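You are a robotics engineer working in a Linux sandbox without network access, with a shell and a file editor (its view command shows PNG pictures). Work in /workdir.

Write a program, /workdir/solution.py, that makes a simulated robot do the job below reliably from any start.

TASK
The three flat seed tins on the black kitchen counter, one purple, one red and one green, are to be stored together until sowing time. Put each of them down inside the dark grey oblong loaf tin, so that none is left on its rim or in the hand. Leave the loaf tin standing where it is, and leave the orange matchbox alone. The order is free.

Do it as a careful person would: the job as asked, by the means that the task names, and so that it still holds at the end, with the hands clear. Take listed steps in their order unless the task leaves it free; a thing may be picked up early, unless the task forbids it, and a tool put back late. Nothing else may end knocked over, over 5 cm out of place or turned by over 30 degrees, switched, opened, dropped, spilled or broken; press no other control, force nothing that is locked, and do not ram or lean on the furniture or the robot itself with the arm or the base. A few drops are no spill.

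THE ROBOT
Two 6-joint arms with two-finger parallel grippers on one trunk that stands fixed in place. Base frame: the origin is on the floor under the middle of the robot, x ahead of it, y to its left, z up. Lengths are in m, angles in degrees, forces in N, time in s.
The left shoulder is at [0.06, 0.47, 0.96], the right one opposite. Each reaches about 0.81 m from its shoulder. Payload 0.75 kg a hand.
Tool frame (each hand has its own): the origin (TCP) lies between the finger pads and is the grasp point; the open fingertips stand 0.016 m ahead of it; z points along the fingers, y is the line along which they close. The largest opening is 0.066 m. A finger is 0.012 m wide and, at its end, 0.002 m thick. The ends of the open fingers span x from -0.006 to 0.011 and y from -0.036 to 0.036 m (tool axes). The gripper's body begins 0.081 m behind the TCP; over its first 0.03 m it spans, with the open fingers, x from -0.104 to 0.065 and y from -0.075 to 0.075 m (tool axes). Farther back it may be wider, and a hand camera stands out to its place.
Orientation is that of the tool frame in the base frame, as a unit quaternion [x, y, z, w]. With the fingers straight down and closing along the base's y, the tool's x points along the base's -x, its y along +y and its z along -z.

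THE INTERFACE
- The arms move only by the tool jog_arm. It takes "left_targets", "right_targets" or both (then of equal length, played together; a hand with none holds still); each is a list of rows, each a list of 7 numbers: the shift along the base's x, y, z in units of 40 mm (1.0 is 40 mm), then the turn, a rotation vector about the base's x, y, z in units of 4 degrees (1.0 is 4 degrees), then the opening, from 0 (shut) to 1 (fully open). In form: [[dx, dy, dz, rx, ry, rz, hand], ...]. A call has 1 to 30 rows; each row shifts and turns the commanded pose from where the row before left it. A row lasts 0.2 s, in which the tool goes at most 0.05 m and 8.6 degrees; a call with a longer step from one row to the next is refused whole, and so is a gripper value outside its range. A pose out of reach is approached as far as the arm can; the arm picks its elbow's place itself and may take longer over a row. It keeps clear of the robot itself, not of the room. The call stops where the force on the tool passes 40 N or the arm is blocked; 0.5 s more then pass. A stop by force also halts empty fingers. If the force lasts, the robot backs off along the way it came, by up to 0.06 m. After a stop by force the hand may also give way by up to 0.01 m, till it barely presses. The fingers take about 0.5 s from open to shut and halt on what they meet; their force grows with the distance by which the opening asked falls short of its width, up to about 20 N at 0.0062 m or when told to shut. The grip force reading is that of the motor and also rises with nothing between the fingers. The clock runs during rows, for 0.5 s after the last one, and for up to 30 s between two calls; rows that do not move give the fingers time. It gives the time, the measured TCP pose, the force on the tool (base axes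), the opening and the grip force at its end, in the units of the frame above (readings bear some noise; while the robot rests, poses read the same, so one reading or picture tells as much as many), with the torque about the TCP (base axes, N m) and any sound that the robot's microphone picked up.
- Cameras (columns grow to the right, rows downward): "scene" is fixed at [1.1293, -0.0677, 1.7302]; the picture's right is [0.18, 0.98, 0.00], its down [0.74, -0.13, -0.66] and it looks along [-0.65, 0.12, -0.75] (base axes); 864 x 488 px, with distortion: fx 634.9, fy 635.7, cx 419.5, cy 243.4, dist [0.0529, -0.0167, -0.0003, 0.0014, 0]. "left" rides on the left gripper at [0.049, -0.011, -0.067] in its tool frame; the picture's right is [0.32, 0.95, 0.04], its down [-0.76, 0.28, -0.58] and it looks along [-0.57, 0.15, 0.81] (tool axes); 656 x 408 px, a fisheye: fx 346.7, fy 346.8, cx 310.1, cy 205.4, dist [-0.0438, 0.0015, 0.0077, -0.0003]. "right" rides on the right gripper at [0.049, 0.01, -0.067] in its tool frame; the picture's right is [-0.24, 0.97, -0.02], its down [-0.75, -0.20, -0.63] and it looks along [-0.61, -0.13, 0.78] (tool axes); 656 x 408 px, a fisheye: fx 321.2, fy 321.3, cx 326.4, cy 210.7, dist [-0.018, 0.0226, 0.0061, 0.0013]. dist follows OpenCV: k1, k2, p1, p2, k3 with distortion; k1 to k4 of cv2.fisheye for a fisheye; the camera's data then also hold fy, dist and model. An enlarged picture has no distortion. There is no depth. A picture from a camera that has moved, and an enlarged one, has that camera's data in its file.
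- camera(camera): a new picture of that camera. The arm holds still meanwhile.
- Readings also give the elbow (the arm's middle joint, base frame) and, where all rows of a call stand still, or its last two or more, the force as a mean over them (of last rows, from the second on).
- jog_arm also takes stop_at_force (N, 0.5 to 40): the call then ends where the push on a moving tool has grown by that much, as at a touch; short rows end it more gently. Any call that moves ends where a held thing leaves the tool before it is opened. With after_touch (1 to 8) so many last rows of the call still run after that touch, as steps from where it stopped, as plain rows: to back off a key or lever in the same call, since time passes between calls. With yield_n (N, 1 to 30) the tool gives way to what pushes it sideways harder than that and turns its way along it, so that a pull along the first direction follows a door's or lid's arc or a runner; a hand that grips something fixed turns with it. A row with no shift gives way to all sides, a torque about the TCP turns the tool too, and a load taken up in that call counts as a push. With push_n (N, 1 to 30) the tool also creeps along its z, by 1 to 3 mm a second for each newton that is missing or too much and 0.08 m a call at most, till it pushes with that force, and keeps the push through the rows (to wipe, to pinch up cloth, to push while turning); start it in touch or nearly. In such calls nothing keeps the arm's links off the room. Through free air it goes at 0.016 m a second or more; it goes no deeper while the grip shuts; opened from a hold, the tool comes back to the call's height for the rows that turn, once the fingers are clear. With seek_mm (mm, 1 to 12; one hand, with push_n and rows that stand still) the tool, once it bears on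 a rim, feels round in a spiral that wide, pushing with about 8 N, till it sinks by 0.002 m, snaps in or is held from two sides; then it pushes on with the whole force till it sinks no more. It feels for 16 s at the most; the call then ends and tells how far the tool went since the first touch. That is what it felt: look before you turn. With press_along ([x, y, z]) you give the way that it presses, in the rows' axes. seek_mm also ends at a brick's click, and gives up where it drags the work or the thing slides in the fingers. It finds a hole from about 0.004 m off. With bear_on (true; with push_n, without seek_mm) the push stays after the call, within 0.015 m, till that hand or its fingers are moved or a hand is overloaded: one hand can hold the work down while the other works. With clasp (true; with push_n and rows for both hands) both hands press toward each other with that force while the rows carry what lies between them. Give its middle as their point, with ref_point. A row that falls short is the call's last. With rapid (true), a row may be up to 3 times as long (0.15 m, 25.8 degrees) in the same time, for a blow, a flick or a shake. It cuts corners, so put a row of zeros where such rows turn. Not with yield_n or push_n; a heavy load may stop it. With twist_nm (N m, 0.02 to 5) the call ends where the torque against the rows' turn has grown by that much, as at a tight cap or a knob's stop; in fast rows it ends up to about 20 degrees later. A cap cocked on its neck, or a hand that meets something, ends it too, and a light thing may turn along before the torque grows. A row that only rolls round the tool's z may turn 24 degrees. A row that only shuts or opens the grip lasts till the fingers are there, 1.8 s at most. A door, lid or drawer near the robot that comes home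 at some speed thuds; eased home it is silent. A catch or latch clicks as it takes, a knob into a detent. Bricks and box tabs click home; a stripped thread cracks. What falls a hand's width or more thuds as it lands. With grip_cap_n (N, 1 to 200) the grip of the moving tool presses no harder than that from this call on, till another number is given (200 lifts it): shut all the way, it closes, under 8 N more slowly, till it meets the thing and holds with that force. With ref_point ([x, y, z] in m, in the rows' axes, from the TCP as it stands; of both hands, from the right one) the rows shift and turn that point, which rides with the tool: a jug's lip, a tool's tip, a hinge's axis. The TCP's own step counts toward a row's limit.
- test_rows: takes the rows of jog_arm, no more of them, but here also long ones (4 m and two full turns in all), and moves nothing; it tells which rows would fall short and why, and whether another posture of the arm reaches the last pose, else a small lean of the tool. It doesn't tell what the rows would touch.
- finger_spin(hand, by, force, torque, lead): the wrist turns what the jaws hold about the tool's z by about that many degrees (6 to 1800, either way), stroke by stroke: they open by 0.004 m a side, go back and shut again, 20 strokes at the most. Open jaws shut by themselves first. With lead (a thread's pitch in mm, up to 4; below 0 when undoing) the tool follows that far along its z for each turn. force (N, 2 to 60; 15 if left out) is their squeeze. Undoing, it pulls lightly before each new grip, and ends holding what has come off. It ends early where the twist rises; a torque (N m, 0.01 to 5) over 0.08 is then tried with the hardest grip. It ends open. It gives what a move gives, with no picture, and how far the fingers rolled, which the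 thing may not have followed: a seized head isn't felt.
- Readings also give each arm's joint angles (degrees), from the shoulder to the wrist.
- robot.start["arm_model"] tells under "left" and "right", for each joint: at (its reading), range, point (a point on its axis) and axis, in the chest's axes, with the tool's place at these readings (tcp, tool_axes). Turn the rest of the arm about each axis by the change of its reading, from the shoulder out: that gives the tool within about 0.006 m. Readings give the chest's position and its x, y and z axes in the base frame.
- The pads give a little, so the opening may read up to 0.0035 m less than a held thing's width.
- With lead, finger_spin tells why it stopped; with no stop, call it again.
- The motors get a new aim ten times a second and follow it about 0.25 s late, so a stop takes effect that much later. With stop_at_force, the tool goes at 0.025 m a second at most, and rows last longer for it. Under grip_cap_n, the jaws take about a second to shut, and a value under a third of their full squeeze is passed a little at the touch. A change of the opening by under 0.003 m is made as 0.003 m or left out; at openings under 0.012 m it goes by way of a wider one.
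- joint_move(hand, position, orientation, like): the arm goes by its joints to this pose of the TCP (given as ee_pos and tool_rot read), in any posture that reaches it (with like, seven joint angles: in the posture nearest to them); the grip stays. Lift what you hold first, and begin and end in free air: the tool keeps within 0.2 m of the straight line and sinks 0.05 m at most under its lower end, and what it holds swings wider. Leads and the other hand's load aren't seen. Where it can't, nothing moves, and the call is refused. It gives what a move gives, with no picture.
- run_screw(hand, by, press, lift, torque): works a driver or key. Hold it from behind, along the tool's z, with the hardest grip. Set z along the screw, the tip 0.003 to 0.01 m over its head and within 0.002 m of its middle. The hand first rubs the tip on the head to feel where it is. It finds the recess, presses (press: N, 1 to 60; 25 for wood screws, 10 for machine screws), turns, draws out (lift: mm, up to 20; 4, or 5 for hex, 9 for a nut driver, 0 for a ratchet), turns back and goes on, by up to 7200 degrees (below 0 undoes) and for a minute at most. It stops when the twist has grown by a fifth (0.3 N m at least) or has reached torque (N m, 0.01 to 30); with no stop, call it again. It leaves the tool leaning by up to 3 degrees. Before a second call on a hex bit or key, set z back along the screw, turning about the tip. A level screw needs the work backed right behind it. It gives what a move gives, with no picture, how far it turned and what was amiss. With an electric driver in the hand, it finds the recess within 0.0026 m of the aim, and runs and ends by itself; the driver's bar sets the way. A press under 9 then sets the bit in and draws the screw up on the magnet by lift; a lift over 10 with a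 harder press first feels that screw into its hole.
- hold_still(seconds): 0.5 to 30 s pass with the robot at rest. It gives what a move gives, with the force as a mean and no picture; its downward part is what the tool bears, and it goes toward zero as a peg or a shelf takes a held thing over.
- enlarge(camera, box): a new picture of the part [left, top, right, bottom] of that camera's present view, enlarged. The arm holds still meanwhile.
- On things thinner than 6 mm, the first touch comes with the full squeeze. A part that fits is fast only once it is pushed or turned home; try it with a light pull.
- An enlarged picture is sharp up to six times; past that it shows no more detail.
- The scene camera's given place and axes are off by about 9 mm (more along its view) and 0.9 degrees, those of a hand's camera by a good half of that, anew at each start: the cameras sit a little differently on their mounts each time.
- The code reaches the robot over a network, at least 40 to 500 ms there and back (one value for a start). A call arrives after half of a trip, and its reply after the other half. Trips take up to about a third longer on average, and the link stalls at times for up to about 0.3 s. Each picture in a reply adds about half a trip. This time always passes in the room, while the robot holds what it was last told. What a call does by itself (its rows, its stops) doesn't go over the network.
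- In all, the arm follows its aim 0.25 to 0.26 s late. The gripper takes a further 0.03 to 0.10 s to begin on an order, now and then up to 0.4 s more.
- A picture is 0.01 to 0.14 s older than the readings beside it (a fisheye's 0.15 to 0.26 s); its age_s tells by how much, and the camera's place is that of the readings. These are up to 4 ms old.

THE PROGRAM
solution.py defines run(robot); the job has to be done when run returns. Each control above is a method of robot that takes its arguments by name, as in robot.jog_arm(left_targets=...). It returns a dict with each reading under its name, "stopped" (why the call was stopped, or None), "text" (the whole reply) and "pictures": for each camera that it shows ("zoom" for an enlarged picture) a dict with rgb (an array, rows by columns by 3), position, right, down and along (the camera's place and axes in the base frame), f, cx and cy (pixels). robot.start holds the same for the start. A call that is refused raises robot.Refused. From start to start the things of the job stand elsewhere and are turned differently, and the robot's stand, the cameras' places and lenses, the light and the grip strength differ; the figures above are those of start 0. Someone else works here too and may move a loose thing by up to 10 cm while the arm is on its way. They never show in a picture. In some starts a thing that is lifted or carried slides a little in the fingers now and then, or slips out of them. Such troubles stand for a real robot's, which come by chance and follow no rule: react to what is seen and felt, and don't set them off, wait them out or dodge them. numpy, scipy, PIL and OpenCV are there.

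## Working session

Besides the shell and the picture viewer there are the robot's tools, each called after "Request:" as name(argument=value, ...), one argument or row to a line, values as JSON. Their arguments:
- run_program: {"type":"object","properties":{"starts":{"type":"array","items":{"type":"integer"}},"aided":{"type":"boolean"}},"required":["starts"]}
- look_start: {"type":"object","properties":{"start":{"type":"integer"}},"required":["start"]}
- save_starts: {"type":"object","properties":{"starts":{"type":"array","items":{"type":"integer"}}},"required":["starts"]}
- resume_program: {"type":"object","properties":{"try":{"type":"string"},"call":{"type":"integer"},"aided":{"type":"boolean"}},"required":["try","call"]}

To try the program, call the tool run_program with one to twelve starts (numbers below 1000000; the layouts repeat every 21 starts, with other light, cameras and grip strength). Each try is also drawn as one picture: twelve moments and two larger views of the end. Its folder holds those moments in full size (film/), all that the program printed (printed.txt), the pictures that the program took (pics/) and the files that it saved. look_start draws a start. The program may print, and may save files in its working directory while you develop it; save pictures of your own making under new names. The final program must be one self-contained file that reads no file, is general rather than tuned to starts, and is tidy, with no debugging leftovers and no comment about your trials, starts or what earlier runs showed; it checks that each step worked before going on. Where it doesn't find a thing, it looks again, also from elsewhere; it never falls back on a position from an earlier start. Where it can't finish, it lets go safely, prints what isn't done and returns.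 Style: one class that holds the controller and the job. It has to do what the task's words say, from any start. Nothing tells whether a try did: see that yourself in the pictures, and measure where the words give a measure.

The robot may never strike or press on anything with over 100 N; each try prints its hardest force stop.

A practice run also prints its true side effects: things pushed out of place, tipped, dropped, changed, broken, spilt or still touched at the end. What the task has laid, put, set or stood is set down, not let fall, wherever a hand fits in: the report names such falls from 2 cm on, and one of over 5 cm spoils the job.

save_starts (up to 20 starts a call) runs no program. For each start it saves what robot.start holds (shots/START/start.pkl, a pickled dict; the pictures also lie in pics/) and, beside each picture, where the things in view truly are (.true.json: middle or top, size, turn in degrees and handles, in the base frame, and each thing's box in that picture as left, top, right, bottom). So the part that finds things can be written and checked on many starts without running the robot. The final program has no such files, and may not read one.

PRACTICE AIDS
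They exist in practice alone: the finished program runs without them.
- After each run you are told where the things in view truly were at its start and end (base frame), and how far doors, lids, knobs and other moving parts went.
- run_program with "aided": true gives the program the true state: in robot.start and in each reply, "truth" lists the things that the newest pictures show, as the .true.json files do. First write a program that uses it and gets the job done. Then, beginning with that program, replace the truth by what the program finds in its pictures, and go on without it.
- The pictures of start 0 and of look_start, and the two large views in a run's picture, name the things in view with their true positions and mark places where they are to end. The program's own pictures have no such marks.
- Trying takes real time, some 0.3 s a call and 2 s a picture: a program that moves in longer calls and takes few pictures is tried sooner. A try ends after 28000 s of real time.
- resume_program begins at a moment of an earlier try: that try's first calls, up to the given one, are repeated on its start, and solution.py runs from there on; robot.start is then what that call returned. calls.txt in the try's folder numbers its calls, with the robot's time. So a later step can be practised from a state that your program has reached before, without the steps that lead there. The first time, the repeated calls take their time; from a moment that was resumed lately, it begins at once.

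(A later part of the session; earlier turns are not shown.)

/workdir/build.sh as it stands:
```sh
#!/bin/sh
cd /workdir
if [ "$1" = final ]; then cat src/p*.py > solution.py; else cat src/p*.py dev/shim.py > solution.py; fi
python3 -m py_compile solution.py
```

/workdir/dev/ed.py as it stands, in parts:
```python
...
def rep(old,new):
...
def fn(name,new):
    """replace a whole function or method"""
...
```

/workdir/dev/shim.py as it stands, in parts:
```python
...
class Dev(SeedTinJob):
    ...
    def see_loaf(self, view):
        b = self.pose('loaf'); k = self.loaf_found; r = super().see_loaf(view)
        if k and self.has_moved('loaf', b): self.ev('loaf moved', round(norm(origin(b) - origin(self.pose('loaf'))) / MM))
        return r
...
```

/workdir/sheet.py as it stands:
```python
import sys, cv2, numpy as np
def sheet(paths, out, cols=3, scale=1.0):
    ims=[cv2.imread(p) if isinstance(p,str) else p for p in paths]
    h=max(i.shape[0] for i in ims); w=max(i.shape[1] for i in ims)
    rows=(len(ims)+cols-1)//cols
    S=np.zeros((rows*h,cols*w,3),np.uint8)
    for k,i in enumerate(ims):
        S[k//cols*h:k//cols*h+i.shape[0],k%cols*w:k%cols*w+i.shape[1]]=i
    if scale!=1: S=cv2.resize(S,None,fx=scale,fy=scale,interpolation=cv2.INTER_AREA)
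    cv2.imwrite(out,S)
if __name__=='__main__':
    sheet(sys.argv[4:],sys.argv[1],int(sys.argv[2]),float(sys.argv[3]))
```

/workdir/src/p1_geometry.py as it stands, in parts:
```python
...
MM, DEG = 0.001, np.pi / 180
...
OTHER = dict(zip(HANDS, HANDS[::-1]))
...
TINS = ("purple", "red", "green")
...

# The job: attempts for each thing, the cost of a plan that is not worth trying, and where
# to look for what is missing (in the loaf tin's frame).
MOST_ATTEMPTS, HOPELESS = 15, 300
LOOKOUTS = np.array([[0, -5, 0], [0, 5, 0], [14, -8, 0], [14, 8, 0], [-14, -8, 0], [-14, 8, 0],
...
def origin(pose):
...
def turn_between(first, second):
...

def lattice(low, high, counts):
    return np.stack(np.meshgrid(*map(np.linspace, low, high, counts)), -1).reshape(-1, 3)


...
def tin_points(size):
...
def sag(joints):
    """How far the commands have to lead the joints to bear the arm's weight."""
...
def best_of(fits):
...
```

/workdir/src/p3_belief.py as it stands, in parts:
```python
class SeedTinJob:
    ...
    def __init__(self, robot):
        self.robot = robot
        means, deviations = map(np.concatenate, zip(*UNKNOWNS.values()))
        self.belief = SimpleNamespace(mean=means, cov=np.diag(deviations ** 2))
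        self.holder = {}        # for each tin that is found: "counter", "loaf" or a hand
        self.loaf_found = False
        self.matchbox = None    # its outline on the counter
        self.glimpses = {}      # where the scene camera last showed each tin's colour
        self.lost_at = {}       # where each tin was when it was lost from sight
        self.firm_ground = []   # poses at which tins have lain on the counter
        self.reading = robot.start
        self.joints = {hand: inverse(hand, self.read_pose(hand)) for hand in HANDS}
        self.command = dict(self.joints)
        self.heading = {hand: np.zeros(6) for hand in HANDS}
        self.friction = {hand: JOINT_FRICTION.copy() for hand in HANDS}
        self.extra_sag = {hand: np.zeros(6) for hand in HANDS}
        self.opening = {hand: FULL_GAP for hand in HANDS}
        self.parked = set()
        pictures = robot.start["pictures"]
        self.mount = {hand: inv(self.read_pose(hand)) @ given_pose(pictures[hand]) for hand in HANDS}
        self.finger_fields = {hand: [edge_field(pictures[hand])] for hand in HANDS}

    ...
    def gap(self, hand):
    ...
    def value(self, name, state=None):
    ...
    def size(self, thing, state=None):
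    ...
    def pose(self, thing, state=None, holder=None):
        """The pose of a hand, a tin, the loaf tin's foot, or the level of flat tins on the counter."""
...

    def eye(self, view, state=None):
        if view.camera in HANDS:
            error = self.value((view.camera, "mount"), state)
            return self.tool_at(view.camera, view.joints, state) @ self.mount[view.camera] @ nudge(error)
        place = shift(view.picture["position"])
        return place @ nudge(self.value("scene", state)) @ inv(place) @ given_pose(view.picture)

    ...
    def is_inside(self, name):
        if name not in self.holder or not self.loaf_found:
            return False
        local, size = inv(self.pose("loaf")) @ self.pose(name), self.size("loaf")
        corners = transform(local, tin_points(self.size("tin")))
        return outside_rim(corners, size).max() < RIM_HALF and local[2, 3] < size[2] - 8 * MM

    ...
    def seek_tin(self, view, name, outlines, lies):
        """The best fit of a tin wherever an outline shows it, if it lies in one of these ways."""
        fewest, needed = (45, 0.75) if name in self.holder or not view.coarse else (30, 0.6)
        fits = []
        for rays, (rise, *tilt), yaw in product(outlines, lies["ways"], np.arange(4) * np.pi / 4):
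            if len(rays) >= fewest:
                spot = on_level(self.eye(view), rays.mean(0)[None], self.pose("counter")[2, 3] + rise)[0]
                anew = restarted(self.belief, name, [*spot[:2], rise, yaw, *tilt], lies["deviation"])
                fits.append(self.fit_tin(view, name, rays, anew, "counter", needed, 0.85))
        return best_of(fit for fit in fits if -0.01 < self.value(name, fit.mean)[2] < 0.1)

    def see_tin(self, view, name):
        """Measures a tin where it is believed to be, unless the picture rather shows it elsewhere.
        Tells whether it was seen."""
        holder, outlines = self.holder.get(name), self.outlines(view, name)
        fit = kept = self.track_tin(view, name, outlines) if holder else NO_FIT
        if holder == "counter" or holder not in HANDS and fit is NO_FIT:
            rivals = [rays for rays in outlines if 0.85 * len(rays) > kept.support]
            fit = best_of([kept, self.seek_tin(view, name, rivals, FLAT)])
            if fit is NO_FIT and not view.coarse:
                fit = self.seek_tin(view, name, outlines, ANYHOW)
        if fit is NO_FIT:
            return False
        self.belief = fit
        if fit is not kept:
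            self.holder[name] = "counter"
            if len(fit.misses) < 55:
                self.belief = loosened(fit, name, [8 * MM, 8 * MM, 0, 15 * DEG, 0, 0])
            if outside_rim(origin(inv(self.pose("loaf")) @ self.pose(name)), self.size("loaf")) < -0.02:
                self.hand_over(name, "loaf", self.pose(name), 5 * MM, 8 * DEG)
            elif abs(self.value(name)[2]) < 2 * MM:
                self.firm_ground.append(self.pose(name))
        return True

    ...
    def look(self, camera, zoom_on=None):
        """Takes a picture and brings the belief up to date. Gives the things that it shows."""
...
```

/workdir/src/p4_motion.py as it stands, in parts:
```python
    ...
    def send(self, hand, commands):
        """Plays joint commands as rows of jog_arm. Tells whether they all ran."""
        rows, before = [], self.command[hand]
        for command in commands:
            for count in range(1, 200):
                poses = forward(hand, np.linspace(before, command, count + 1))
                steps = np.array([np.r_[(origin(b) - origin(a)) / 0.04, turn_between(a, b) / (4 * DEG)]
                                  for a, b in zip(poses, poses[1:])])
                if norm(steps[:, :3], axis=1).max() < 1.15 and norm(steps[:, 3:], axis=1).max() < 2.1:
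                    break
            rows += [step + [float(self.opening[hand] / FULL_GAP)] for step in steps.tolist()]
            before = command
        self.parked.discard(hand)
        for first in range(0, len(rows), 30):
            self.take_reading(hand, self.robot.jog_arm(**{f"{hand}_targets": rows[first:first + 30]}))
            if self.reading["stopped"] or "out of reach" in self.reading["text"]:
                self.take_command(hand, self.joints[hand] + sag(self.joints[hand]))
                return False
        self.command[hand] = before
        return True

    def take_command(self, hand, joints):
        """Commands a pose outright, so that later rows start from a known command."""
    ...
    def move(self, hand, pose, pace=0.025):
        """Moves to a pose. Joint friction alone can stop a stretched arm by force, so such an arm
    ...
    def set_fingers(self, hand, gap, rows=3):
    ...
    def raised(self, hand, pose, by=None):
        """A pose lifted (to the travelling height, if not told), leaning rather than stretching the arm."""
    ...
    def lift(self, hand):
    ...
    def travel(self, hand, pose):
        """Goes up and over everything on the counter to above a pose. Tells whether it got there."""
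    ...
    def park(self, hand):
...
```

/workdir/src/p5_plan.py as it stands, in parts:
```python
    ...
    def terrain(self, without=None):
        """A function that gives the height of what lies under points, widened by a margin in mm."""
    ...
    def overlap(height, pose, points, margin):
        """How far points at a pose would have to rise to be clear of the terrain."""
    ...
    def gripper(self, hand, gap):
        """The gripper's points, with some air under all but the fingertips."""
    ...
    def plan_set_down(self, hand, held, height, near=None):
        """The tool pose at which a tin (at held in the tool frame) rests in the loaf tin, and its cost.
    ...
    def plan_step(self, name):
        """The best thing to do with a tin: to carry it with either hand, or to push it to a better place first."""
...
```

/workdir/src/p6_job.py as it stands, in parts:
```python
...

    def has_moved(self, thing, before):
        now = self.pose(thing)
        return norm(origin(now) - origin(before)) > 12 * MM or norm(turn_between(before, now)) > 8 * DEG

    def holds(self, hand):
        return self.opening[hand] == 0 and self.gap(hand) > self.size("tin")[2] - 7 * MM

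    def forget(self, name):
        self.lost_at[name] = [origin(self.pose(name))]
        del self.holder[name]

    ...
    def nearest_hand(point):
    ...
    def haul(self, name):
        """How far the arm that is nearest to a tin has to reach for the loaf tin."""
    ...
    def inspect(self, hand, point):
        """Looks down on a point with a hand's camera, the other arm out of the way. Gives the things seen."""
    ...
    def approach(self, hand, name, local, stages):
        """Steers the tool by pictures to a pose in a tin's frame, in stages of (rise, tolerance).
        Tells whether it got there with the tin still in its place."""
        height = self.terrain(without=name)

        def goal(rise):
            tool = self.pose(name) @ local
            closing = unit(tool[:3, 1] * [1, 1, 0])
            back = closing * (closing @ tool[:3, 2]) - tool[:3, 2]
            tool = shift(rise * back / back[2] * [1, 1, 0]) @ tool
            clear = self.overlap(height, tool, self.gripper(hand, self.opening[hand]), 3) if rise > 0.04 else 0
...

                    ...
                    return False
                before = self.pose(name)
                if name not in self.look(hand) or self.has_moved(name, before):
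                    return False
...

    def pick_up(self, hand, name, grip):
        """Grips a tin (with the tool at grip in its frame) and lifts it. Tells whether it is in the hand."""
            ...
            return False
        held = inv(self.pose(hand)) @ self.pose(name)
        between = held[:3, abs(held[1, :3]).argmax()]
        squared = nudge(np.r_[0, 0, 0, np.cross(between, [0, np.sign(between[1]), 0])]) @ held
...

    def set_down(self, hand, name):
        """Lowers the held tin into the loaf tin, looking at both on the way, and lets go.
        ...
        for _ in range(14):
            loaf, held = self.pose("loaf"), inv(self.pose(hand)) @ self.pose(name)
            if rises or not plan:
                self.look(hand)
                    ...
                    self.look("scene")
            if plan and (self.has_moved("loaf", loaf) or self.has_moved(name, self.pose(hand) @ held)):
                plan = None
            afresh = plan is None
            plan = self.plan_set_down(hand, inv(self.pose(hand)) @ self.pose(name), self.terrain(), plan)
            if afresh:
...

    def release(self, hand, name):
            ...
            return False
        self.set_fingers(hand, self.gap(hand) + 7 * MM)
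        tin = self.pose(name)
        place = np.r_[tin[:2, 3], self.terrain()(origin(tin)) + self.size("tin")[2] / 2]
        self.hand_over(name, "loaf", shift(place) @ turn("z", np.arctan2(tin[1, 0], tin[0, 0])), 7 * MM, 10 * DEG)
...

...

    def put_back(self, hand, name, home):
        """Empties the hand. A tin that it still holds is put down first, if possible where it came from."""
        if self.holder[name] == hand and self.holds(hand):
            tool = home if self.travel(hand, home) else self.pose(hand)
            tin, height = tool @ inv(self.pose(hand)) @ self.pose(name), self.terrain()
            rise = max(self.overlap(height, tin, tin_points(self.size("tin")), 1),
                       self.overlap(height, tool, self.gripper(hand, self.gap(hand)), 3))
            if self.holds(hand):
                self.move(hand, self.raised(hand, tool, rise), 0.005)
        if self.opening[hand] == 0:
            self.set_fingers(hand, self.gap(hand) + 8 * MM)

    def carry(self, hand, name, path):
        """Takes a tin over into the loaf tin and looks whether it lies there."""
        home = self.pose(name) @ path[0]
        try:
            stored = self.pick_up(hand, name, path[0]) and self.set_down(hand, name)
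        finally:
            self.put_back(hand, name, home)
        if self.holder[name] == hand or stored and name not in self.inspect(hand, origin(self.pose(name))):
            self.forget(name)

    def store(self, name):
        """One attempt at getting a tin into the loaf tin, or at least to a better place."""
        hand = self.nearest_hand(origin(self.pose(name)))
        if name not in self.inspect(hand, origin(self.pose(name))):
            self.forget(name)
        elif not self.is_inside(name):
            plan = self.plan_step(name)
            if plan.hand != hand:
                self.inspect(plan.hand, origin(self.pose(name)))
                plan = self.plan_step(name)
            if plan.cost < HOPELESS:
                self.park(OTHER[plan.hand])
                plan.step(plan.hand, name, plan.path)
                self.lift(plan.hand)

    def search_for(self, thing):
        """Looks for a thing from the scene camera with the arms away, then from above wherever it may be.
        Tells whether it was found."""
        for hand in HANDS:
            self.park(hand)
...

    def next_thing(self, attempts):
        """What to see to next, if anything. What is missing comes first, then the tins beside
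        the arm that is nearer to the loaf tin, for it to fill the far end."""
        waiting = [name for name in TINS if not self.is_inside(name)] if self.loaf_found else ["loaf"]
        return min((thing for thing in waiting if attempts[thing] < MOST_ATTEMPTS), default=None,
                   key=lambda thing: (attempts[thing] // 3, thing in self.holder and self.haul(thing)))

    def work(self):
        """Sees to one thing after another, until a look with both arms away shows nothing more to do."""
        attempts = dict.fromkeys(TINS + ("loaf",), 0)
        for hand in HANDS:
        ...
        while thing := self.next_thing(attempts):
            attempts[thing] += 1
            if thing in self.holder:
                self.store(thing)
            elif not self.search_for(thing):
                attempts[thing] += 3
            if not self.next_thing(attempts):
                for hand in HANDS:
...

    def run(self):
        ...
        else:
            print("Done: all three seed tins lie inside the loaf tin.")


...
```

```bash
cd /workdir && cp -r src src_bak_019 && cat > /tmp/e1.py <<'EOF'
exec(open('/workdir/dev/ed.py').read())
# B
rep('''                self.take_command(hand, self.joints[hand] + sag(self.joints[hand]))
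                return False''','''                self.take_command(hand, self.joints[hand] + sag(self.joints[hand]))
                self.take_command(OTHER[hand], self.command[OTHER[hand]])
                return False''')
rep('''        """Plays joint commands as rows of jog_arm. Tells whether they all ran."""''',
'''        """Plays joint commands as rows of jog_arm. Tells whether they all ran. A stop wipes
        the commands of both arms, so both are then given anew."""''')
# C
rep('''        return best_of(fit for fit in fits if -0.01 < self.value(name, fit.mean)[2] < 0.1)
''','''        if name in self.holder:
            place = origin(self.pose(name))
            fits = [fit for fit in fits if norm(origin(self.pose(name, fit.mean, "counter")) - place) < 0.16]
        return best_of(fit for fit in fits if -0.01 < self.value(name, fit.mean)[2] < 0.1)
''')
# D
rep('''    def has_moved(self, thing, before):
        now = self.pose(thing)
        return norm(origin(now) - origin(before)) > 12 * MM or norm(turn_between(before, now)) > 8 * DEG

''','')
rep('''def lattice(low, high, counts):''','''def far_apart(first, second):
    return norm(origin(first) - origin(second)) > 12 * MM or norm(turn_between(first, second)) > 8 * DEG


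def lattice(low, high, counts):''')
rep('''    def eye(self, view, state=None):''','''    def pose_in(self, frame, thing):
        return inv(self.pose(frame)) @ self.pose(thing)

    def eye(self, view, state=None):''')
rep('''                before = self.pose(name)
                if name not in self.look(hand) or self.has_moved(name, before):''','''                before = self.pose_in("loaf", name)
                if name not in self.look(hand) or far_apart(before, self.pose_in("loaf", name)):''')
rep('''            loaf, held = self.pose("loaf"), inv(self.pose(hand)) @ self.pose(name)
''','''            loaf, held = self.pose("loaf"), self.pose_in(hand, name)
''')
rep('''(self.has_moved("loaf", loaf) or self.has_moved(name, self.pose(hand) @ held))''','''(far_apart(loaf, self.pose("loaf")) or far_apart(held, self.pose_in(hand, name)))''')
rep('''self.plan_set_down(hand, inv(self.pose(hand)) @ self.pose(name), self.terrain(), plan)''','''self.plan_set_down(hand, self.pose_in(hand, name), self.terrain(), plan)''')
rep('''        held = inv(self.pose(hand)) @ self.pose(name)
''','''        held = self.pose_in(hand, name)
''')
rep('''tool @ inv(self.pose(hand)) @ self.pose(name), self.terrain()''','''tool @ self.pose_in(hand, name), self.terrain()''')
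rep('''local, size = inv(self.pose("loaf")) @ self.pose(name), self.size("loaf")''','''local, size = self.pose_in("loaf", name), self.size("loaf")''')
rep('''origin(inv(self.pose("loaf")) @ self.pose(name)), self.size("loaf")) < -0.02''','''origin(self.pose_in("loaf", name)), self.size("loaf")) < -0.02''')
rep('''if k and self.has_moved('loaf', b):''','''if k and far_apart(b, self.pose('loaf')):''')
# A
rep('''        self.firm_ground = []   # poses at which tins have lain on the counter
''','''        self.fallen = set()     # tins that slipped from the fingers and have not been set down since
        self.firm_ground = []   # poses at which tins have lain on the counter
''')
fn('carry','''
    def carry(self, hand, name, path):
        """Takes a tin over into the loaf tin and looks whether it lies there."""
        home = self.pose(name) @ path[0]
        try:
            stored = self.pick_up(hand, name, path[0]) and self.set_down(hand, name)
        finally:
            self.put_back(hand, name, home)
        if self.holder[name] == hand or stored and name not in self.inspect(hand, origin(self.pose(name))):
            self.forget(name)
''')
fn('put_back','''
    def put_back(self, hand, name, home):
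        """Empties the hand. A tin that it still holds is put down first, if possible where it came from."""
        if self.holder[name] == hand and self.holds(hand):
            tool = home if self.travel(hand, home) else self.pose(hand)
            tin, height = tool @ self.pose_in(hand, name), self.terrain()
            rise = max(self.overlap(height, tin, tin_points(self.size("tin")), 1),
                       self.overlap(height, tool, self.gripper(hand, self.gap(hand)), 3))
            if self.holds(hand):
                self.move(hand, self.raised(hand, tool, rise), 0.005)
        if self.holder[name] == hand and not self.holds(hand):
            self.fallen.add(name)
            print(f"The {name} tin slipped from the fingers.")
        if self.opening[hand] == 0:
            self.set_fingers(hand, self.gap(hand) + 8 * MM)
''')
rep('''        self.set_fingers(hand, self.gap(hand) + 7 * MM)
''','''        self.set_fingers(hand, self.gap(hand) + 7 * MM)
        self.fallen.discard(name)
''')
fn('store','''
    def store(self, name):
        """One attempt at getting a tin into the loaf tin, or at least to a better place.
        Tells whether another attempt makes sense."""
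        hand = self.nearest_hand(origin(self.pose(name)))
        if name not in self.inspect(hand, origin(self.pose(name))):
            self.forget(name)
        elif not self.is_stored(name):
            plan = self.plan_step(name)
            if plan.hand != hand:
                self.inspect(plan.hand, origin(self.pose(name)))
                plan = self.plan_step(name)
            if plan.cost > (AWKWARD if self.is_inside(name) else HOPELESS):
                return False
            self.park(OTHER[plan.hand])
            plan.step(plan.hand, name, plan.path)
            self.lift(plan.hand)
        return True
''')
rep('''    def forget(self, name):''','''    def is_stored(self, name):
        return self.is_inside(name) and name not in self.fallen

    def forget(self, name):''')
fn('next_thing','''
    def next_thing(self, attempts):
        """What to see to next, if anything. A tin that fell into the loaf tin is laid down anew before
        another can cover it. Then comes what is missing, then the tins beside the arm that is nearer
        to the loaf tin, for it to fill the far end."""
        waiting = [name for name in TINS if not self.is_stored(name)] if self.loaf_found else ["loaf"]
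        return min((thing for thing in waiting if attempts[thing] < MOST_ATTEMPTS), default=None,
                   key=lambda thing: (not self.is_inside(thing), attempts[thing] // 3,
                                      thing in self.holder and self.haul(thing)))
''')
rep('''            attempts[thing] += 1
            if thing in self.holder:
                self.store(thing)
            elif not self.search_for(thing):
                attempts[thing] += 3
''','''            promising = self.store(thing) if thing in self.holder else self.search_for(thing)
            attempts[thing] += 1 if promising else 4
''')
rep('''# The job: attempts for each thing, the cost of a plan that is not worth trying, and where
# to look for what is missing (in the loaf tin's frame).
MOST_ATTEMPTS, HOPELESS = 15, 300''','''# The job: attempts for each thing, the costs of plans that are not worth trying inside and outside
# the loaf tin, and where to look for what is missing (in the loaf tin's frame).
MOST_ATTEMPTS, AWKWARD, HOPELESS = 15, 90, 300''')
rep('''        else:
            print("Done: all three''','''        elif self.fallen:
            print(f"Not done: these seed tins lie in the loaf tin as they fell: {', '.join(self.fallen)}.")
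        else:
            print("Done: all three''')
EOF
python3 /tmp/e1.py && ./build.sh && cat dev/load.py dev/t_push.py
```

```text
import sys,pickle,json,time,glob
sys.path.insert(0,'.')
exec(''.join(open(f).read() for f in sorted(glob.glob('src/p*.py'))))
np.set_printoptions(precision=1,suppress=True,linewidth=200)
def start(i): return pickle.load(open(f'shots/{i}/start.pkl','rb'))
def things(i):
    T=json.load(open(f'shots/{i}/pics/000_scene.true.json'))['things']
    return [t for t in T if t['name']=='seed tin'],[t for t in T if t['name']=='loaf tin' and 'centre' in t][0]
def true_job(i):
    j=SeedTinJob(SimpleNamespace(start=start(i))); T,lf=things(i); m=j.belief.mean
    m[SLOT['counter']]=lf['foot_top_z'][0]; s=T[0]['size']; m[SLOT['tin size']]=s[0],s[1]/s[0],s[2]
    s=lf['size']; m[SLOT['loaf size']]=s[1],s[0]/s[1],s[2]; m[SLOT['loaf']]=*lf['centre'][:2],(lf['yaw']+90)*DEG
    for n,t in zip(TINS,T): m[SLOT[n]]=*t['centre'][:2],0,t['yaw']*DEG,0,0; j.holder[n]='counter'
    return j
def box_wire(size):
    h=size/2-1.5*MM; P=[]
    for a in range(3):
        for s in (-1,1):
            for t in (-1,1):
                u=np.linspace(-1,1,9); q=np.roll(np.c_[u,0*u+s,0*u+t],a,1)*h; P.append(q)
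    return P
def overlay(j,camera,pic,zoom=1,crop=None,size=None,outl=True):
    j.robot=SimpleNamespace(start=j.robot.start,camera=lambda camera:{'pictures':{camera:pic}}); ff=j.finger_fields; j.finger_fields={}
    v=j.take_view(camera); j.finger_fields=ff
    im=(255*(pic['rgb'][...,::-1]/255)**.7).astype(np.uint8).copy(); E=inv(j.eye(v)); off=np.zeros(2)
    if crop is not None:
        c=project(pic,transform(E,origin(j.pose(crop))[None]))[0] if isinstance(crop,str) else np.array(crop); off=np.round(c-np.array(size)/2/zoom)
    size=size or (int(im.shape[1]*zoom),int(im.shape[0]*zoom))
    im=cv2.warpAffine(im,np.c_[np.eye(2),-off]*zoom,size)
    def px(u): return np.round((u-off)*zoom*16).astype(np.int32)
    P=transform(E@j.pose('loaf'),rim_line(j.size('loaf'))); n=unit(np.cross(np.roll(P,-1,0)-np.roll(P,1,0),E[:3,2]))
    for s in (-1,1):
        for u in px(project(pic,P+s*RIM_HALF*n)): cv2.circle(im,tuple(map(int,u)),14,(0,255,255),-1,cv2.LINE_AA,4)
    for nme in TINS:
        if nme in j.holder:
            for w in box_wire(j.size('tin')): cv2.polylines(im,[px(project(pic,transform(E@j.pose(nme),w)))],False,(255,255,0),1,cv2.LINE_AA,4)
        if outl:
            for r in j.outlines(v,nme):
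                for u in px(project(pic,r)): cv2.circle(im,tuple(map(int,u)),20,(0,140,255),-1,cv2.LINE_AA,4)
    return im
from sheet import sheet
def label(im,t): cv2.putText(im,str(t),(4,16),0,.55,(255,255,255),2); return im
def load_run(d):
    d=d if '/' in d else sorted(glob.glob(f'runs/*_start{d}'))[-1]
    D=pickle.load(open(d+'/looks.pkl','rb')); return D
def restore(D,k,when='after'):
    l=D['looks'][k]; pic=dict(l['picture']); pic['rgb']=cv2.imdecode(pic['rgb'],1)
    j=SeedTinJob(SimpleNamespace(start=D['start'],camera=lambda camera:{'pictures':{camera:pic}},enlarge=lambda **k:{'pictures':{'zoom':pic}}))
    import copy; j.__dict__.update(copy.deepcopy(l[when]))
    for h in HANDS:
        if j.belief.cov[SLOT[h,'mount'],SLOT[h,'mount']][0,0]<1e-5: del j.finger_fields[h]
    return j,l,pic
exec(open('dev/load.py').read())
def draw(j,h,n,p,txt):
    c=origin(j.pose(n)); H=j.terrain(); N=320
    g=lattice(c+[.16,.16,0],c-[.16,.16,0],(N,N,1)); im=np.clip((H(g)-j.value('counter')[0])/.08*200+30,0,255).reshape(N,N).T.astype(np.uint8)
    im=cv2.cvtColor(np.ascontiguousarray(im),cv2.COLOR_GRAY2BGR)
    px=lambda P: np.round((c[:2]+.16-P[...,:2])[...,::-1]*1000).astype(np.int32)
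    tins,tools,_=j.pushes(j.pose(n),p.row[None,:7]); lv=j.value('counter')[0]
    for t,col in ((tins[0,0],(255,0,0)),(tins[-1,0],(0,255,0))): cv2.polylines(im,[cv2.convexHull(px(transform(t,tin_points(j.size('tin')))))],True,col,1)
    for t,col in ((tools[0,0],(0,0,255)),(tools[-1,0],(0,255,255))):
        P=transform(t,j.gripper(h,PUSHING_GAP))
        for q in P[P[:,2]<lv+.075]: cv2.circle(im,tuple(map(int,px(q))),2 if q[2]<lv+.018 else 0,col,-1)
    return label(im,txt)
if __name__=='__main__':
  ims=[]
  for i in map(int,sys.argv[1:]):
    j=true_job(i)
    for n in TINS: j.firm_ground.append(j.pose(n))
    for n in TINS:
        h=j.nearest_hand(origin(j.pose(n))); H=j.terrain(n); on={h:np.zeros(7)}; g=j.plan_grip(h,n,H,on)
        if g.cost>14:
            t=time.time(); p=j.plan_push(h,h,n,H,on); print(i,n,h,'grip',round(g.cost),'push',round(p.cost),p.row/[1,1,DEG,MM,DEG,DEG,DEG,1,DEG],round(time.time()-t,1))
            ims.append(draw(j,h,n,p,f'{i}{n[0]} {g.cost:.0f}>{p.cost:.0f}'))
  sheet(ims,'pics/a.png',4,1)
```

Request:
run_program(
  starts=[75,51,48,46],
  aided=true,
)

```text
start 75: the program ran to its end; ended at 337 s after 179 calls; force stops 2, the hardest at 40 N; side effects: none; picture: runs/020_start75/film.png
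truly, at the start (base frame, m): seed tin middle [0.396, -0.284, 0.918], turned -172.0 degrees; loaf tin top [0.515, -0.041, 0.913], turned -180.0 degrees; seed tin middle [0.558, -0.157, 0.918], turned -103.0 degrees; seed tin middle [0.493, 0.082, 0.918], turned 159.0 degrees; loaf tin middle [0.515, -0.041, 0.945], turned -180.0 degrees; mug middle [0.566, 0.654, 0.953], turned 141.0 degrees
truly, at the end (base frame, m): seed tin middle [0.56, -0.038, 0.922], turned -1.0 degrees; loaf tin top [0.514, -0.042, 0.913], turned -179.0 degrees; seed tin middle [0.458, -0.05, 0.94], turned 2.0 degrees; seed tin middle [0.456, -0.05, 0.922], turned 180.0 degrees; mug middle [0.566, 0.654, 0.953], turned 141.0 degrees
truly, parts that move: peninsula second drawer slides from 0 (shut) to 410 (open) mm: 43.2 at the start, 43.2 to 43.2 on the way, 43.2 at the end
Done: all three seed tins lie inside the loaf tin.
P ok stop(force) stop(force) R slide R NOPICK R NOPICK G ok R ok | calls 179 looks 55 clock 336.4 cpu 39

start 51: the program ran to its end; ended at 197 s after 108 calls; force stops 0; side effects: none; picture: runs/020_start51/film.png
truly, at the start (base frame, m): seed tin middle [0.474, -0.179, 0.922], turned -175.0 degrees; loaf tin top [0.624, -0.021, 0.917], turned 175.0 degrees; seed tin middle [0.58, -0.18, 0.922], turned 17.0 degrees; seed tin middle [0.57, 0.129, 0.922], turned -51.0 degrees; loaf tin middle [0.624, -0.021, 0.947], turned 175.0 degrees
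truly, at the end (base frame, m): seed tin middle [0.602, -0.016, 0.926], turned 162.0 degrees; loaf tin top [0.624, -0.019, 0.917], turned 173.0 degrees; seed tin middle [0.601, -0.018, 0.944], turned -19.0 degrees; seed tin middle [0.576, -0.017, 0.961], turned -115.0 degrees
truly, parts that move: peninsula second drawer slides from 0 (shut) to 410 (open) mm: 0 at the start, 0 to 0 on the way, 0 at the end
The purple tin slipped from the fingers.
Done: all three seed tins lie inside the loaf tin.
P stop(stopped in row 10 (right hand): the held thing left the tool; the commanded pose is now th) NOPICK P ok R ok G ok | calls 108 looks 42 clock 196.9 cpu 21

start 48: the program ran to its end; ended at 195 s after 90 calls; force stops 0; side effects: none; picture: runs/020_start48/film.png
truly, at the start (base frame, m): seed tin middle [0.449, -0.133, 0.926], turned -89.0 degrees; loaf tin top [0.58, -0.017, 0.92], turned 176.0 degrees; seed tin middle [0.575, -0.156, 0.926], turned -149.0 degrees; seed tin middle [0.522, 0.106, 0.926], turned -101.0 degrees; loaf tin middle [0.58, -0.017, 0.949], turned 176.0 degrees
truly, at the end (base frame, m): seed tin middle [0.533, -0.01, 0.929], turned -8.0 degrees; loaf tin top [0.579, -0.017, 0.92], turned 175.0 degrees; seed tin middle [0.535, -0.008, 0.948], turned 176.0 degrees; seed tin middle [0.52, -0.016, 0.967], turned -118.0 degrees
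truly, parts that move: peninsula second drawer slides from 0 (shut) to 410 (open) mm: 0 at the start, 0 to 0 on the way, 0 at the end
Done: all three seed tins lie inside the loaf tin.
P refound purple 17 @1 ok R ok G ok | calls 90 looks 37 clock 193.7 cpu 18

start 46: the program ran to its end; ended at 223 s after 106 calls; force stops 0; side effects: none; picture: runs/020_start46/film.png
truly, at the start (base frame, m): seed tin middle [0.398, -0.108, 0.914], turned -179.0 degrees; loaf tin top [0.598, 0.004, 0.909], turned 177.0 degrees; seed tin middle [0.618, -0.105, 0.914], turned -97.0 degrees; seed tin middle [0.486, 0.177, 0.914], turned 77.0 degrees; loaf tin middle [0.598, 0.004, 0.941], turned 177.0 degrees
truly, at the end (base frame, m): seed tin middle [0.567, 0.012, 0.93], turned -178.0 degrees; loaf tin top [0.598, 0.004, 0.909], turned 177.0 degrees; seed tin middle [0.522, 0.005, 0.93], turned 2.0 degrees; seed tin middle [0.615, 0.003, 0.919], turned 7.0 degrees; mug middle [0.651, 0.597, 0.949], turned 127.0 degrees
Done: all three seed tins lie inside the loaf tin.
G ok P ok R slide R ok refound purple 20 @40 SEARCH red | calls 106 looks 44 clock 223.3 cpu 36
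```

```bash
cd /workdir && grep -v '^      err' runs/020_start75/log.txt | cut -c1-200 | awk '/STORE red/{c++} c>=1' | head -90
```

```text
STORE red
   move #39 r z 118 e_tool -4.3 -3.1 10.9 dz -12.0 q [ 40  48  38   1  59 144] F -23.2 -20.2 -8.5 gap 65.7 
   move #40 r z 118 e_tool -6.3 -4.3 11.1 dz -13.4 q [ 40  48  38   1  59 144] F 16.1 13.3 1.7 gap 65.7 
   move #41 r z 118 e_tool -2.2 0.1 10.1 dz -10.0 q [ 31  40  48   5  67 152] F 23.4 14.0 4.3 gap 65.7 
 look 13 #42 right  ['purple', 'red'] r/74/73/2 r/72/71/1 p/48/31/1 p/33/32/1 p/48/30/2 p/33/23/0 L/0/0.0/0 t0.1
  grip left -0.8 40.0 -0.0 14.3 -12.0 cost 4589 onward [ 8.  6.  7. 14.  6.  3.  5.]
  grip right 0.6 7.9 -8.6 14.3 -12.0 cost 263 onward [5. 1. 0. 2. 0. 0. 3.]
  push right left 3.0 0.8 29.0 149.9 122.8 -30.4 31.0 -0.3 34.4 cost 169 expect -138.0 -11.7 5.9
  push left left 2.0 -0.9 18.0 118.5 89.4 34.3 24.9 0.3 -5.6 cost 3609 expect 0.0 0.0 0.0
  push right right 0.0 -0.9 -23.3 54.0 78.2 -31.2 8.2 -1.0 -2.3 cost 27 expect -27.6 -40.8 -12.4
slide
   move #43 r z 118 e_tool -3.0 -0.6 8.6 dz -9.1 q [ 30  41  46   5  69 152] F -23.2 -13.9 -10.0 gap 65.7 
   move #45 r z 118 e_tool 1.7 1.3 4.4 dz -4.7 q [ 25  45  44  22  60 -59] F -14.6 -6.8 -2.8 gap 65.7 
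   move #46 r z 68 e_tool 2.8 -1.8 5.3 dz -5.7 q [ 25  48  46  22  58 -61] F -25.2 -11.9 -6.0 gap 65.7 
 look 14 #47 right  ['red'] r/37/34/1 r/32/31/1 L/0/0.0/0 t0.1
   fingers #48 4.0 -> 4.2 0.2 tin 54.8 74.4 18.6
   move #49 r z 43 e_tool 3.8 -1.0 7.2 dz -7.9 q [ 27  54  42  22  55 -59] F -26.8 -13.6 -4.2 gap 4.2 
   move #50 r z 43 e_tool 4.7 -2.4 8.5 dz -9.3 q [ 27  54  41  21  56 -58] F -27.9 -12.6 -4.6 gap 4.2 
   move #51 r z 43 e_tool 7.9 -0.8 12.9 dz -14.9 q [ 27  54  42  22  56 -59] F -20.7 -8.3 -4.0 gap 4.2 
   move #52 r z 23 e_tool 1.5 -4.8 5.5 dz -4.9 q [ 27  55  42  22  54 -60] F -18.8 -8.7 0.4 gap 3.8 
   move #53 r z 23 e_tool 1.6 -6.6 5.7 dz -4.8 q [ 27  55  43  22  53 -60] F -19.3 -8.8 -0.9 gap 3.4 
   move #54 r z 23 e_tool 1.7 -6.1 5.4 dz -4.6 q [ 27  55  42  22  54 -59] F -20.2 -10.9 -0.4 gap 3.4 
   move #55 r z 23 e_tool -1.6 -0.7 5.4 dz -3.6 q [ 24  42  65  28  46 -69] F 20.6 10.4 2.0 gap 4.2 
   move #56 r z 118 e_tool 6.2 -1.8 9.2 dz -10.7 q [ 24  38  55  23  57 -62] F -2.1 -1.2 -9.8 gap 4.2 
 look 15 #57 scene  ['green', 'loaf', 'purple', 'red'] L/92/1.0/0 p/71/62/0 p/74/65/0 p/71/44/0 p/74/44/0 g/64/50/0 g/64/50/0 FLAT/g/64/46/0 FLAT/r/55/39/0 t0.5
STORE red
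   move #58 r z 118 e_tool 6.2 -1.2 10.8 dz -12.1 q [ 24  38  56  23  55 -61] F -3.1 -1.3 -9.8 gap 4.2 
   move #59 r z 118 e_tool 7.7 -0.8 11.3 dz -13.3 q [ 24  38  57  23  54 -61] F -2.4 -1.7 -9.8 gap 66.1 
   move #60 r z 118 e_tool -3.5 -1.4 17.2 dz -17.0 q [  40   42   47  -24   85 -108] F 1.4 -0.5 3.3 gap 66.1 
 look 16 #61 right  ['loaf', 'red'] r/73/72/1 r/72/71/1 L/25/0.8/2 t0.1
  grip left -0.4 40.0 0.1 0.5 -9.5 cost 3264 onward [ 8.  6.  7. 14.  6.  3.  7.]
  grip right -0.3 15.0 -0.0 0.1 -0.0 cost 0 onward [6. 2. 0. 2. 0. 0. 3.]
   move #62 r z 118 e_tool -5.6 -3.4 11.5 dz -12.9 q [  40   42   46  -25   86 -108] F -19.6 -16.9 -8.8 gap 66.1 
   move #63 r z 118 e_tool -0.4 0.9 12.6 dz -12.3 q [  37   39   48  -12   85 -121] F 11.5 9.3 -0.4 gap 66.1 
   move #64 r z 78 e_tool -0.4 -1.5 8.3 dz -8.1 q [  37   39   55  -12   78 -119] F 18.7 14.3 5.1 gap 66.1 
 look 17 #65 right  ['red'] r/73/73/0 r/72/72/0 L/0/0.0/0 t0.1
   move #66 r z 41 e_tool -2.3 -3.9 13.6 dz -13.7 q [  36   42   58  -12   72 -119] F 4.5 3.6 6.8 gap 66.1 
   move #67 r z 41 e_tool -0.7 -5.4 6.4 dz -6.4 q [  36   41   58  -13   71 -119] F 3.8 1.9 -6.7 gap 66.1 
   move #68 r z 41 e_tool -0.6 -5.7 3.6 dz -3.6 q [  36   41   58  -12   71 -119] F 4.4 3.0 -6.5 gap 66.1 
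 look 18 #69 right  ['red'] r/73/67/9 r/71/65/7 L/0/0.0/0 t0.1
   move #70 r z 41 e_tool -0.8 -5.2 7.7 dz -7.6 q [  36   42   57  -12   72 -120] F -18.8 -14.2 -5.2 gap 66.1 
   move #71 r z 41 e_tool 2.1 -7.4 -1.3 dz 1.8 q [  36   41   57  -13   72 -119] F 15.6 9.1 -2.2 gap 66.1 
   move #72 r z 41 e_tool 2.0 -6.6 -1.0 dz 1.5 q [  36   41   57  -13   72 -120] F 10.2 8.2 -3.4 gap 66.1 
 look 19 #73 right  ['red'] r/69/68/1 r/69/68/1 L/0/0.0/0 t0.1
   move #74 r z 41 e_tool -1.7 -2.7 8.3 dz -8.4 q [  36   42   58  -13   72 -119] F 2.6 1.7 4.2 gap 66.1 
   move #75 r z 41 e_tool 0.6 -4.1 3.0 dz -2.8 q [  36   41   58  -13   71 -120] F -1.8 -0.4 -7.6 gap 66.1 
   move #76 r z 41 e_tool -0.9 -6.7 4.5 dz -4.6 q [  36   42   57  -13   72 -119] F -16.1 -12.7 -4.6 gap 66.1 
 look 20 #77 right  ['red'] r/67/67/0 r/66/66/0 L/0/0.0/0 t0.1
   move #78 r z 18 e_tool -0.1 -9.9 -14.5 dz 14.0 q [  36   42   59  -13   69 -119] F 3.4 9.4 25.8 gap 66.1 
 look 21 #79 right  ['red'] r/64/49/22 r/62/47/21 FLAT/r/64/54/1 L/0/0.0/0 t0.2
pick False
   move #80 r z 118 e_tool -2.1 -2.7 10.7 dz -10.8 q [  36   41   45  -11   82 -123] F -19.2 -12.9 -10.0 gap 66.1 
 look 22 #81 scene  ['green', 'loaf', 'purple', 'red'] L/89/1.0/0 p/72/65/0 p/74/67/0 p/72/45/0 p/74/47/0 r/76/63/14 r/76/64/14 FLAT/r/76/64/0 g/63/49/0 g/64/51/0 FLAT/g/63/45/0 t0.6
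STORE red
   move #82 r z 118 e_tool -2.8 -2.2 9.1 dz -9.4 q [  36   41   45  -10   82 -123] F -20.9 -13.7 -9.9 gap 66.1 
   move #83 r z 118 e_tool -2.4 -3.2 7.5 dz -7.6 q [  36   41   44   -9   82 -124] F -22.1 -14.8 -10.6 gap 66.1 
   move #84 r z 118 e_tool -4.4 -3.5 7.6 dz -9.1 q [  39   39   49  -21   81 -134] F 22.2 15.6 5.0 gap 66.1 
 look 23 #85 right  ['purple', 'red'] r/74/70/5 r/72/68/5 p/37/35/3 p/35/33/3 p/37/26/0 p/35/24/0 L/0/0.0/0 t0.1
  grip left 0.8 -38.0 -8.6 14.3 5.0 cost 3641 onward [ 8.  7.  7. 15.  6.  3.  5.]
  grip right -0.7 15.0 -0.0 0.1 0.1 cost 0 onward [5. 1. 0. 2. 0. 0. 3.]
   move #86 r z 118 e_tool -2.6 -5.4 6.1 dz -7.2 q [  39   40   48  -21   81 -134] F -18.9 -16.5 -8.9 gap 66.1 
   move #87 r z 118 e_tool -1.7 -4.9 5.7 dz -6.0 q [  37   42   43  -12   87 -123] F -21.7 -16.6 -9.4 gap 66.1 
   move #88 r z 78 e_tool -2.1 -2.6 6.8 dz -7.1 q [  37   41   52  -12   79 -121] F 21.4 16.4 4.8 gap 66.1 
 look 24 #89 right  ['red'] r/69/68/1 r/67/66/1 L/0/0.0/0 t0.1
   move #90 r z 41 e_tool -3.0 -5.5 8.3 dz -8.8 q [  36   44   55  -13   73 -120] F 3.3 3.7 6.1 gap 66.1 
   move #91 r z 41 e_tool 0.8 -5.0 3.4 dz -3.0 q [  36   43   55  -13   73 -120] F -2.5 -0.7 -9.4 gap 66.1 
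   move #92 r z 41 e_tool 2.6 -6.5 1.4 dz -0.7 q [  36   43   55  -13   72 -120] F 6.4 3.3 -4.8 gap 66.1 
 look 25 #93 right  ['red'] r/69/69/0 r/69/69/0 L/0/0.0/0 t0.1
   move #94 r z 41 e_tool 2.8 -7.2 0.5 dz 0.3 q [  36   43   55  -13   73 -120] F 13.9 10.0 -2.1 gap 66.1 
   move #95 r z 41 e_tool -2.0 -2.1 5.1 dz -5.4 q [  36   43   56  -13   73 -120] F 13.1 8.3 -1.4 gap 66.1 
   move #96 r z 41 e_tool -0.5 -5.0 2.2 dz -2.3 q [  36   42   56  -13   72 -120] F -1.7 -1.5 -9.3 gap 66.1 
 look 26 #97 right  ['red'] r/73/72/1 r/71/70/1 L/0/0.0/0 t0.1
   move #98 r z 41 e_tool 0.7 -4.5 3.6 dz -3.3 q [  36   43   55  -13   73 -120] F -20.7 -14.2 -5.0 gap 66.1 
   move #99 r z 41 e_tool 1.8 -4.6 4.0 dz -3.4 q [  36   43   55  -13   73 -120] F -20.1 -13.7 -4.9 gap 66.1 
   move #100 r z 41 e_tool 4.0 -6.3 -0.6 dz 1.7 q [  36   43   55  -13   73 -120] F 14.2 9.8 -2.1 gap 66.1 
 look 27 #101 right  ['red'] r/72/71/1 r/71/70/1 L/0/0.0/0 t0.1
   move #102 r z 18 e_tool 2.1 -8.5 -13.9 dz 14.0 q [  36   43   56  -13   70 -120] F 6.7 9.2 24.3 gap 66.1 
 look 28 #103 right  ['red'] r/62/60/3 r/62/60/3 L/0/0.0/0 t0.1
pick False
   move #104 r z 118 e_tool -0.9 -2.0 5.0 dz -4.9 q [  36   42   42  -11   84 -124] F -22.8 -16.9 -10.5 gap 66.1 
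 look 29 #105 scene  ['green', 'loaf', 'purple', 'red'] L/90/1.0/0 p/72/64/0 p/74/68/0 p/72/44/0 p/74/47/0 r/76/60/6 r/76/59/6 FLAT/r/76/62/0 g/63/51/0 g/64/53/0 FLAT/g/63/46/0 t0.6
STORE green
   move #107 r z 249 e_tool 2.0 -0.1 7.1 dz -7.1 q [  1 -13  84  -1 105  -3] F 2.0 2.2 -8.1 gap 66.1 
   move #108 l z 118 e_tool -1.7 -2.3 0.2 dz -0.2 q [ -35   42   45  -18   73 -104] F -19.3 13.8 -7.9 gap 66.1 
  mount left -6.3 -5.2 -4.2 True
 look 30 #109 left  ['green', 'loaf'] g/78/77/0 g/72/0/0 L/33/0.97/0 t0.4
  grip left -0.7 28.0 0.0 -2.1 -0.2 cost 4 onward [ 5.  4.  6. 13.  6.  2.  9.]
  grip right 1.0 29.0 -8.6 -14.0 12.0 cost 538 onward [4. 2. 0. 2. 0. 0. 3.]
   move #110 l z 118 e_tool 0.9 -1.4 1.3 dz -0.5 q [ -35   43   41  -18   75 -105] F -20.5 14.0 -9.5 gap 66.1 
   move #111 l z 118 e_tool -0.9 -2.3 -0.5 dz 0.2 q [ -29   46   38  -30   82 -102] F -23.6 12.3 -9.6 gap 66.1 
```

```bash
cd /workdir && cat runs/020_start46/log.txt | cut -c1-220 | tail -42; grep '  put' runs/020_start46/log.txt
```

```text
   fingers #83 0.0 -> 56.8 26.1 tin 56.6 77.2 18.7
   move #84 r z 146 e_tool 1.1 0.9 0.7 dz -1.3 q [ 55  34  57 -38  69  61] F -1.0 -1.3 -9.3 gap 56.8 
pick True
 look 33 #85 right  ['loaf', 'purple', 'red'] r/43/33/0 r/45/0/0 r/50/48/0 r/43/30/2 r/45/22/1 r/50/39/0 p/65/52/0 p/55/54/1 p/65/36/0 p/55/38/0 L/28/0.96/0 t0.2
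      err loaf -1.3 2.2 -0.5 -0.1 size -3.2 -1.4 -1.4 | p 0.7 -0.3 -0.5 tilt 0 1 | r 1.2 1.6 -1.7 tilt 0 0 | tin 56.6 77.2 18.7
 look 34 #86 scene zoom ['green', 'loaf', 'purple', 'red'] L/92/1.0/0 r/44/44/0 r/45/45/0 p/69/64/0 p/67/63/0 p/69/45/0 p/67/44/0 g/25/22/0 g/25/23/0 g/25/16/0 g/25/17/0 t0.2
      err loaf -0.9 2.1 -0.6 -0.1 size -3.2 -1.4 -1.4 | p 0.6 -0.1 -0.4 tilt 0 1 | g -0.1 0.1 -1.5 tilt 0 3 | r 1.3 1.3 -1.9 tilt 0 0 | tin 56.6 77.3 18.7
  put -3.2 25.1 -29.7 -43.2 -8.2 cost 29 tin z 51 held 5.2 -0.0 9.8 pitch -38
   move #87 r z 145 e_tool 0.7 0.3 0.3 dz -0.8 q [ 43  53  33   1  44 -21] F -20.0 -17.1 -5.3 gap 56.8 
 look 35 #88 right  ['red'] r/44/30/0 r/32/0/0 r/49/46/0 r/44/26/2 r/32/0/2 r/49/37/0 L/0/0.0/0 t0.2
      err loaf -0.9 2.1 -0.6 -0.1 size -3.2 -1.4 -1.5 | r -0.2 -0.7 -2.5 tilt 17 17 | tin 56.6 77.3 18.6
 look 36 #89 scene zoom ['green', 'loaf', 'purple', 'red'] L/63/1.0/0 r/30/29/0 r/33/33/0 p/68/62/0 p/67/63/0 p/68/44/0 p/67/44/0 g/27/22/0 g/25/22/0 g/27/16/0 g/25/16/0 t0.2
      err loaf -0.9 2.1 -0.7 -0.1 size -3.2 -1.4 -1.5 | p 0.6 -0.1 -0.4 tilt 0 1 | g -0.0 0.1 -1.5 tilt 0 3 | r 0.2 -0.2 -2.1 tilt 17 17 | tin 56.6 77.3 18.7
  put -3.1 25.3 -29.3 -42.8 -7.7 cost 29 tin z 50 held 5.3 -0.1 9.8 pitch -38
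   move #90 r z 111 e_tool 0.7 0.2 0.8 dz -1.1 q [ 43  56  32   2  46 -22] F -23.9 -21.1 -7.2 gap 56.8 
 look 37 #91 right  ['loaf', 'red'] r/44/0/0 r/40/0/0 r/50/41/0 r/44/25/2 r/40/0/1 r/50/33/0 L/25/0.84/0 t0.2
      err loaf -0.8 2.1 -0.7 -0.1 size -3.2 -1.4 -1.5 | r 0.1 -1.0 -0.9 tilt 13 13 | tin 56.6 77.3 18.7
 look 38 #92 scene zoom ['green', 'loaf', 'purple', 'red'] L/64/1.0/0 r/30/27/0 r/31/29/0 p/54/48/0 p/65/60/0 p/54/34/0 p/65/43/0 g/29/23/0 g/24/23/0 g/29/16/0 g/24/16/0 t0.2
      err loaf -0.8 1.9 -0.6 -0.1 size -3.2 -1.4 -1.5 | p 0.6 -0.1 -0.4 tilt 0 1 | g -0.0 0.2 -1.5 tilt 0 3 | r 0.5 -0.8 -0.6 tilt 13 13 | tin 56.6 77.3 18.7
  put -2.0 25.3 -28.7 -43.0 -7.8 cost 29 tin z 51 held 5.3 -0.1 9.9 pitch -38
   move #93 r z 76 e_tool -2.5 -0.1 -2.9 dz 3.8 q [ 43  58  32   3  47 -24] F -5.0 -2.8 3.0 gap 56.8 
  put -1.9 25.4 -28.5 -43.0 -8.2 cost 29 tin z 50 held 5.3 -0.1 9.9 pitch -38
   move #94 r z 61 e_tool 2.3 1.2 -0.3 dz -1.5 q [ 43  59  33   3  47 -24] F -7.7 -5.1 2.8 gap 56.8 
   fingers #95 63.8 -> 63.7 0.1 tin 56.6 77.3 18.7
put True
   move #96 r z 121 e_tool 1.0 -2.3 1.8 dz -1.5 q [ 43  55  32   2  46 -23] F 3.4 2.8 -7.0 gap 63.7 
   move #98 r z 138 e_tool -0.1 -0.6 -0.4 dz -0.1 q [ 42  47  42   6  47 126] F 10.8 10.3 -2.0 gap 63.7 
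 look 39 #99 right  ['loaf'] r/51/0/18 r/24/0/1 r/51/0/22 r/24/0/1 FLAT/r/51/0/1 ANY/r/51/0/1 L/65/1.0/0 t0.9
      err loaf -1.1 2.0 -0.6 -0.2 size -3.2 -1.5 -1.5 | tin 56.6 77.2 18.7
refound purple 20 @40
 look 40 #100 scene  ['green', 'loaf', 'purple'] L/80/1.0/0 p/62/0/0 p/32/0/1 p/62/27/32 p/32/17/1 g/42/34/0 g/35/34/0 g/42/26/2 g/35/24/0 FLAT/r/50/0/0 t0.4
      err loaf -1.2 1.3 -0.6 -0.2 size -3.2 -1.5 -1.5 | p 9.7 -4.5 10.4 tilt 26 34 | g -0.0 0.3 -1.5 tilt 0 3 | tin 56.6 77.2 18.6
SEARCH red
   move #101 r z 256 e_tool 0.8 0.3 -1.7 dz 1.7 q [  2  -9  80  -6 110   1] F 0.6 1.3 -9.5 gap 63.7 
 look 41 #102 scene  ['green', 'loaf', 'purple'] L/92/1.0/0 g/42/32/0 g/35/32/0 g/42/26/2 g/35/23/0 p/62/60/0 p/61/60/0 p/62/42/0 p/61/42/0 FLAT/r/52/0/0 t0.3
      err loaf -1.2 1.3 -0.6 -0.2 size -3.2 -1.4 -1.6 | p 9.1 -4.1 9.6 tilt 26 34 | g -0.1 0.3 -1.5 tilt 0 3 | tin 56.6 77.2 18.6
   move #103 l z 122 e_tool -0.6 -1.3 1.5 dz -1.1 q [ -41   44   45  -18   57 -114] F -17.6 15.1 -6.2 gap 63.7 
 look 42 #104 left  ['loaf', 'red'] p/49/0/6 p/33/0/2 p/49/0/2 p/33/0/0 FLAT/p/49/0/0 ANY/p/49/0/0 L/53/1.0/3 FLAT/r/66/0/0 ANY/r/66/51/1 t1.6
      err loaf -1.5 1.0 -0.5 -0.3 size -3.3 -1.5 -1.5 | r 1.7 0.7 -0.1 tilt 25 26 | tin 56.6 77.2 18.6
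   move #105 l z 256 e_tool 0.3 -1.6 0.0 dz -0.0 q [ -2 -10  81   4 108  -1] F 1.5 -1.2 -7.1 gap 63.7 
 look 43 #106 scene  ['green', 'loaf', 'purple', 'red'] L/92/1.0/0 g/40/32/0 g/35/33/0 g/40/25/2 g/35/23/0 p/62/60/0 p/60/58/0 p/62/42/0 p/60/41/0 r/29/29/0 r/29/29/0 r/29/20/0 r/29/20/0 t0.2
      err loaf -1.6 1.0 -0.5 -0.3 size -3.3 -1.5 -1.5 | p 8.6 -3.7 8.9 tilt 26 34 | g -0.2 0.4 -1.5 tilt 0 3 | r 2.1 0.8 -0.4 tilt 25 25 | tin 56.6 77.2 18.6
  put -0.9 -20.1 13.7 27.9 -34.3 cost 15 tin z 27 held 2.2 0.2 11.0 pitch 28
  put 0.8 -13.2 13.9 28.1 -30.7 cost 15 tin z 26 held 2.3 0.1 11.1 pitch 28
  put 1.2 -12.5 13.9 28.0 -30.3 cost 13 tin z 26 held 2.2 0.1 11.1 pitch 28
  put 1.3 -11.7 14.0 28.0 -30.0 cost 13 tin z 26 held 2.2 0.1 11.1 pitch 28
  put 0.1 3.9 163.3 35.6 20.5 cost 15 tin z 35 held 3.5 -0.0 10.3 pitch 29
  put 0.3 4.6 163.3 36.4 19.3 cost 15 tin z 36 held 3.5 0.0 10.3 pitch 28
  put 0.0 4.3 163.0 36.2 19.5 cost 15 tin z 36 held 3.5 -0.0 10.3 pitch 28
  put -0.1 4.2 162.9 36.2 19.6 cost 15 tin z 36 held 3.5 -0.0 10.3 pitch 28
  put -3.2 25.1 -29.7 -43.2 -8.2 cost 29 tin z 51 held 5.2 -0.0 9.8 pitch -38
  put -3.1 25.3 -29.3 -42.8 -7.7 cost 29 tin z 50 held 5.3 -0.1 9.8 pitch -38
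  put -2.0 25.3 -28.7 -43.0 -7.8 cost 29 tin z 51 held 5.3 -0.1 9.9 pitch -38
  put -1.9 25.4 -28.5 -43.0 -8.2 cost 29 tin z 50 held 5.3 -0.1 9.9 pitch -38
```

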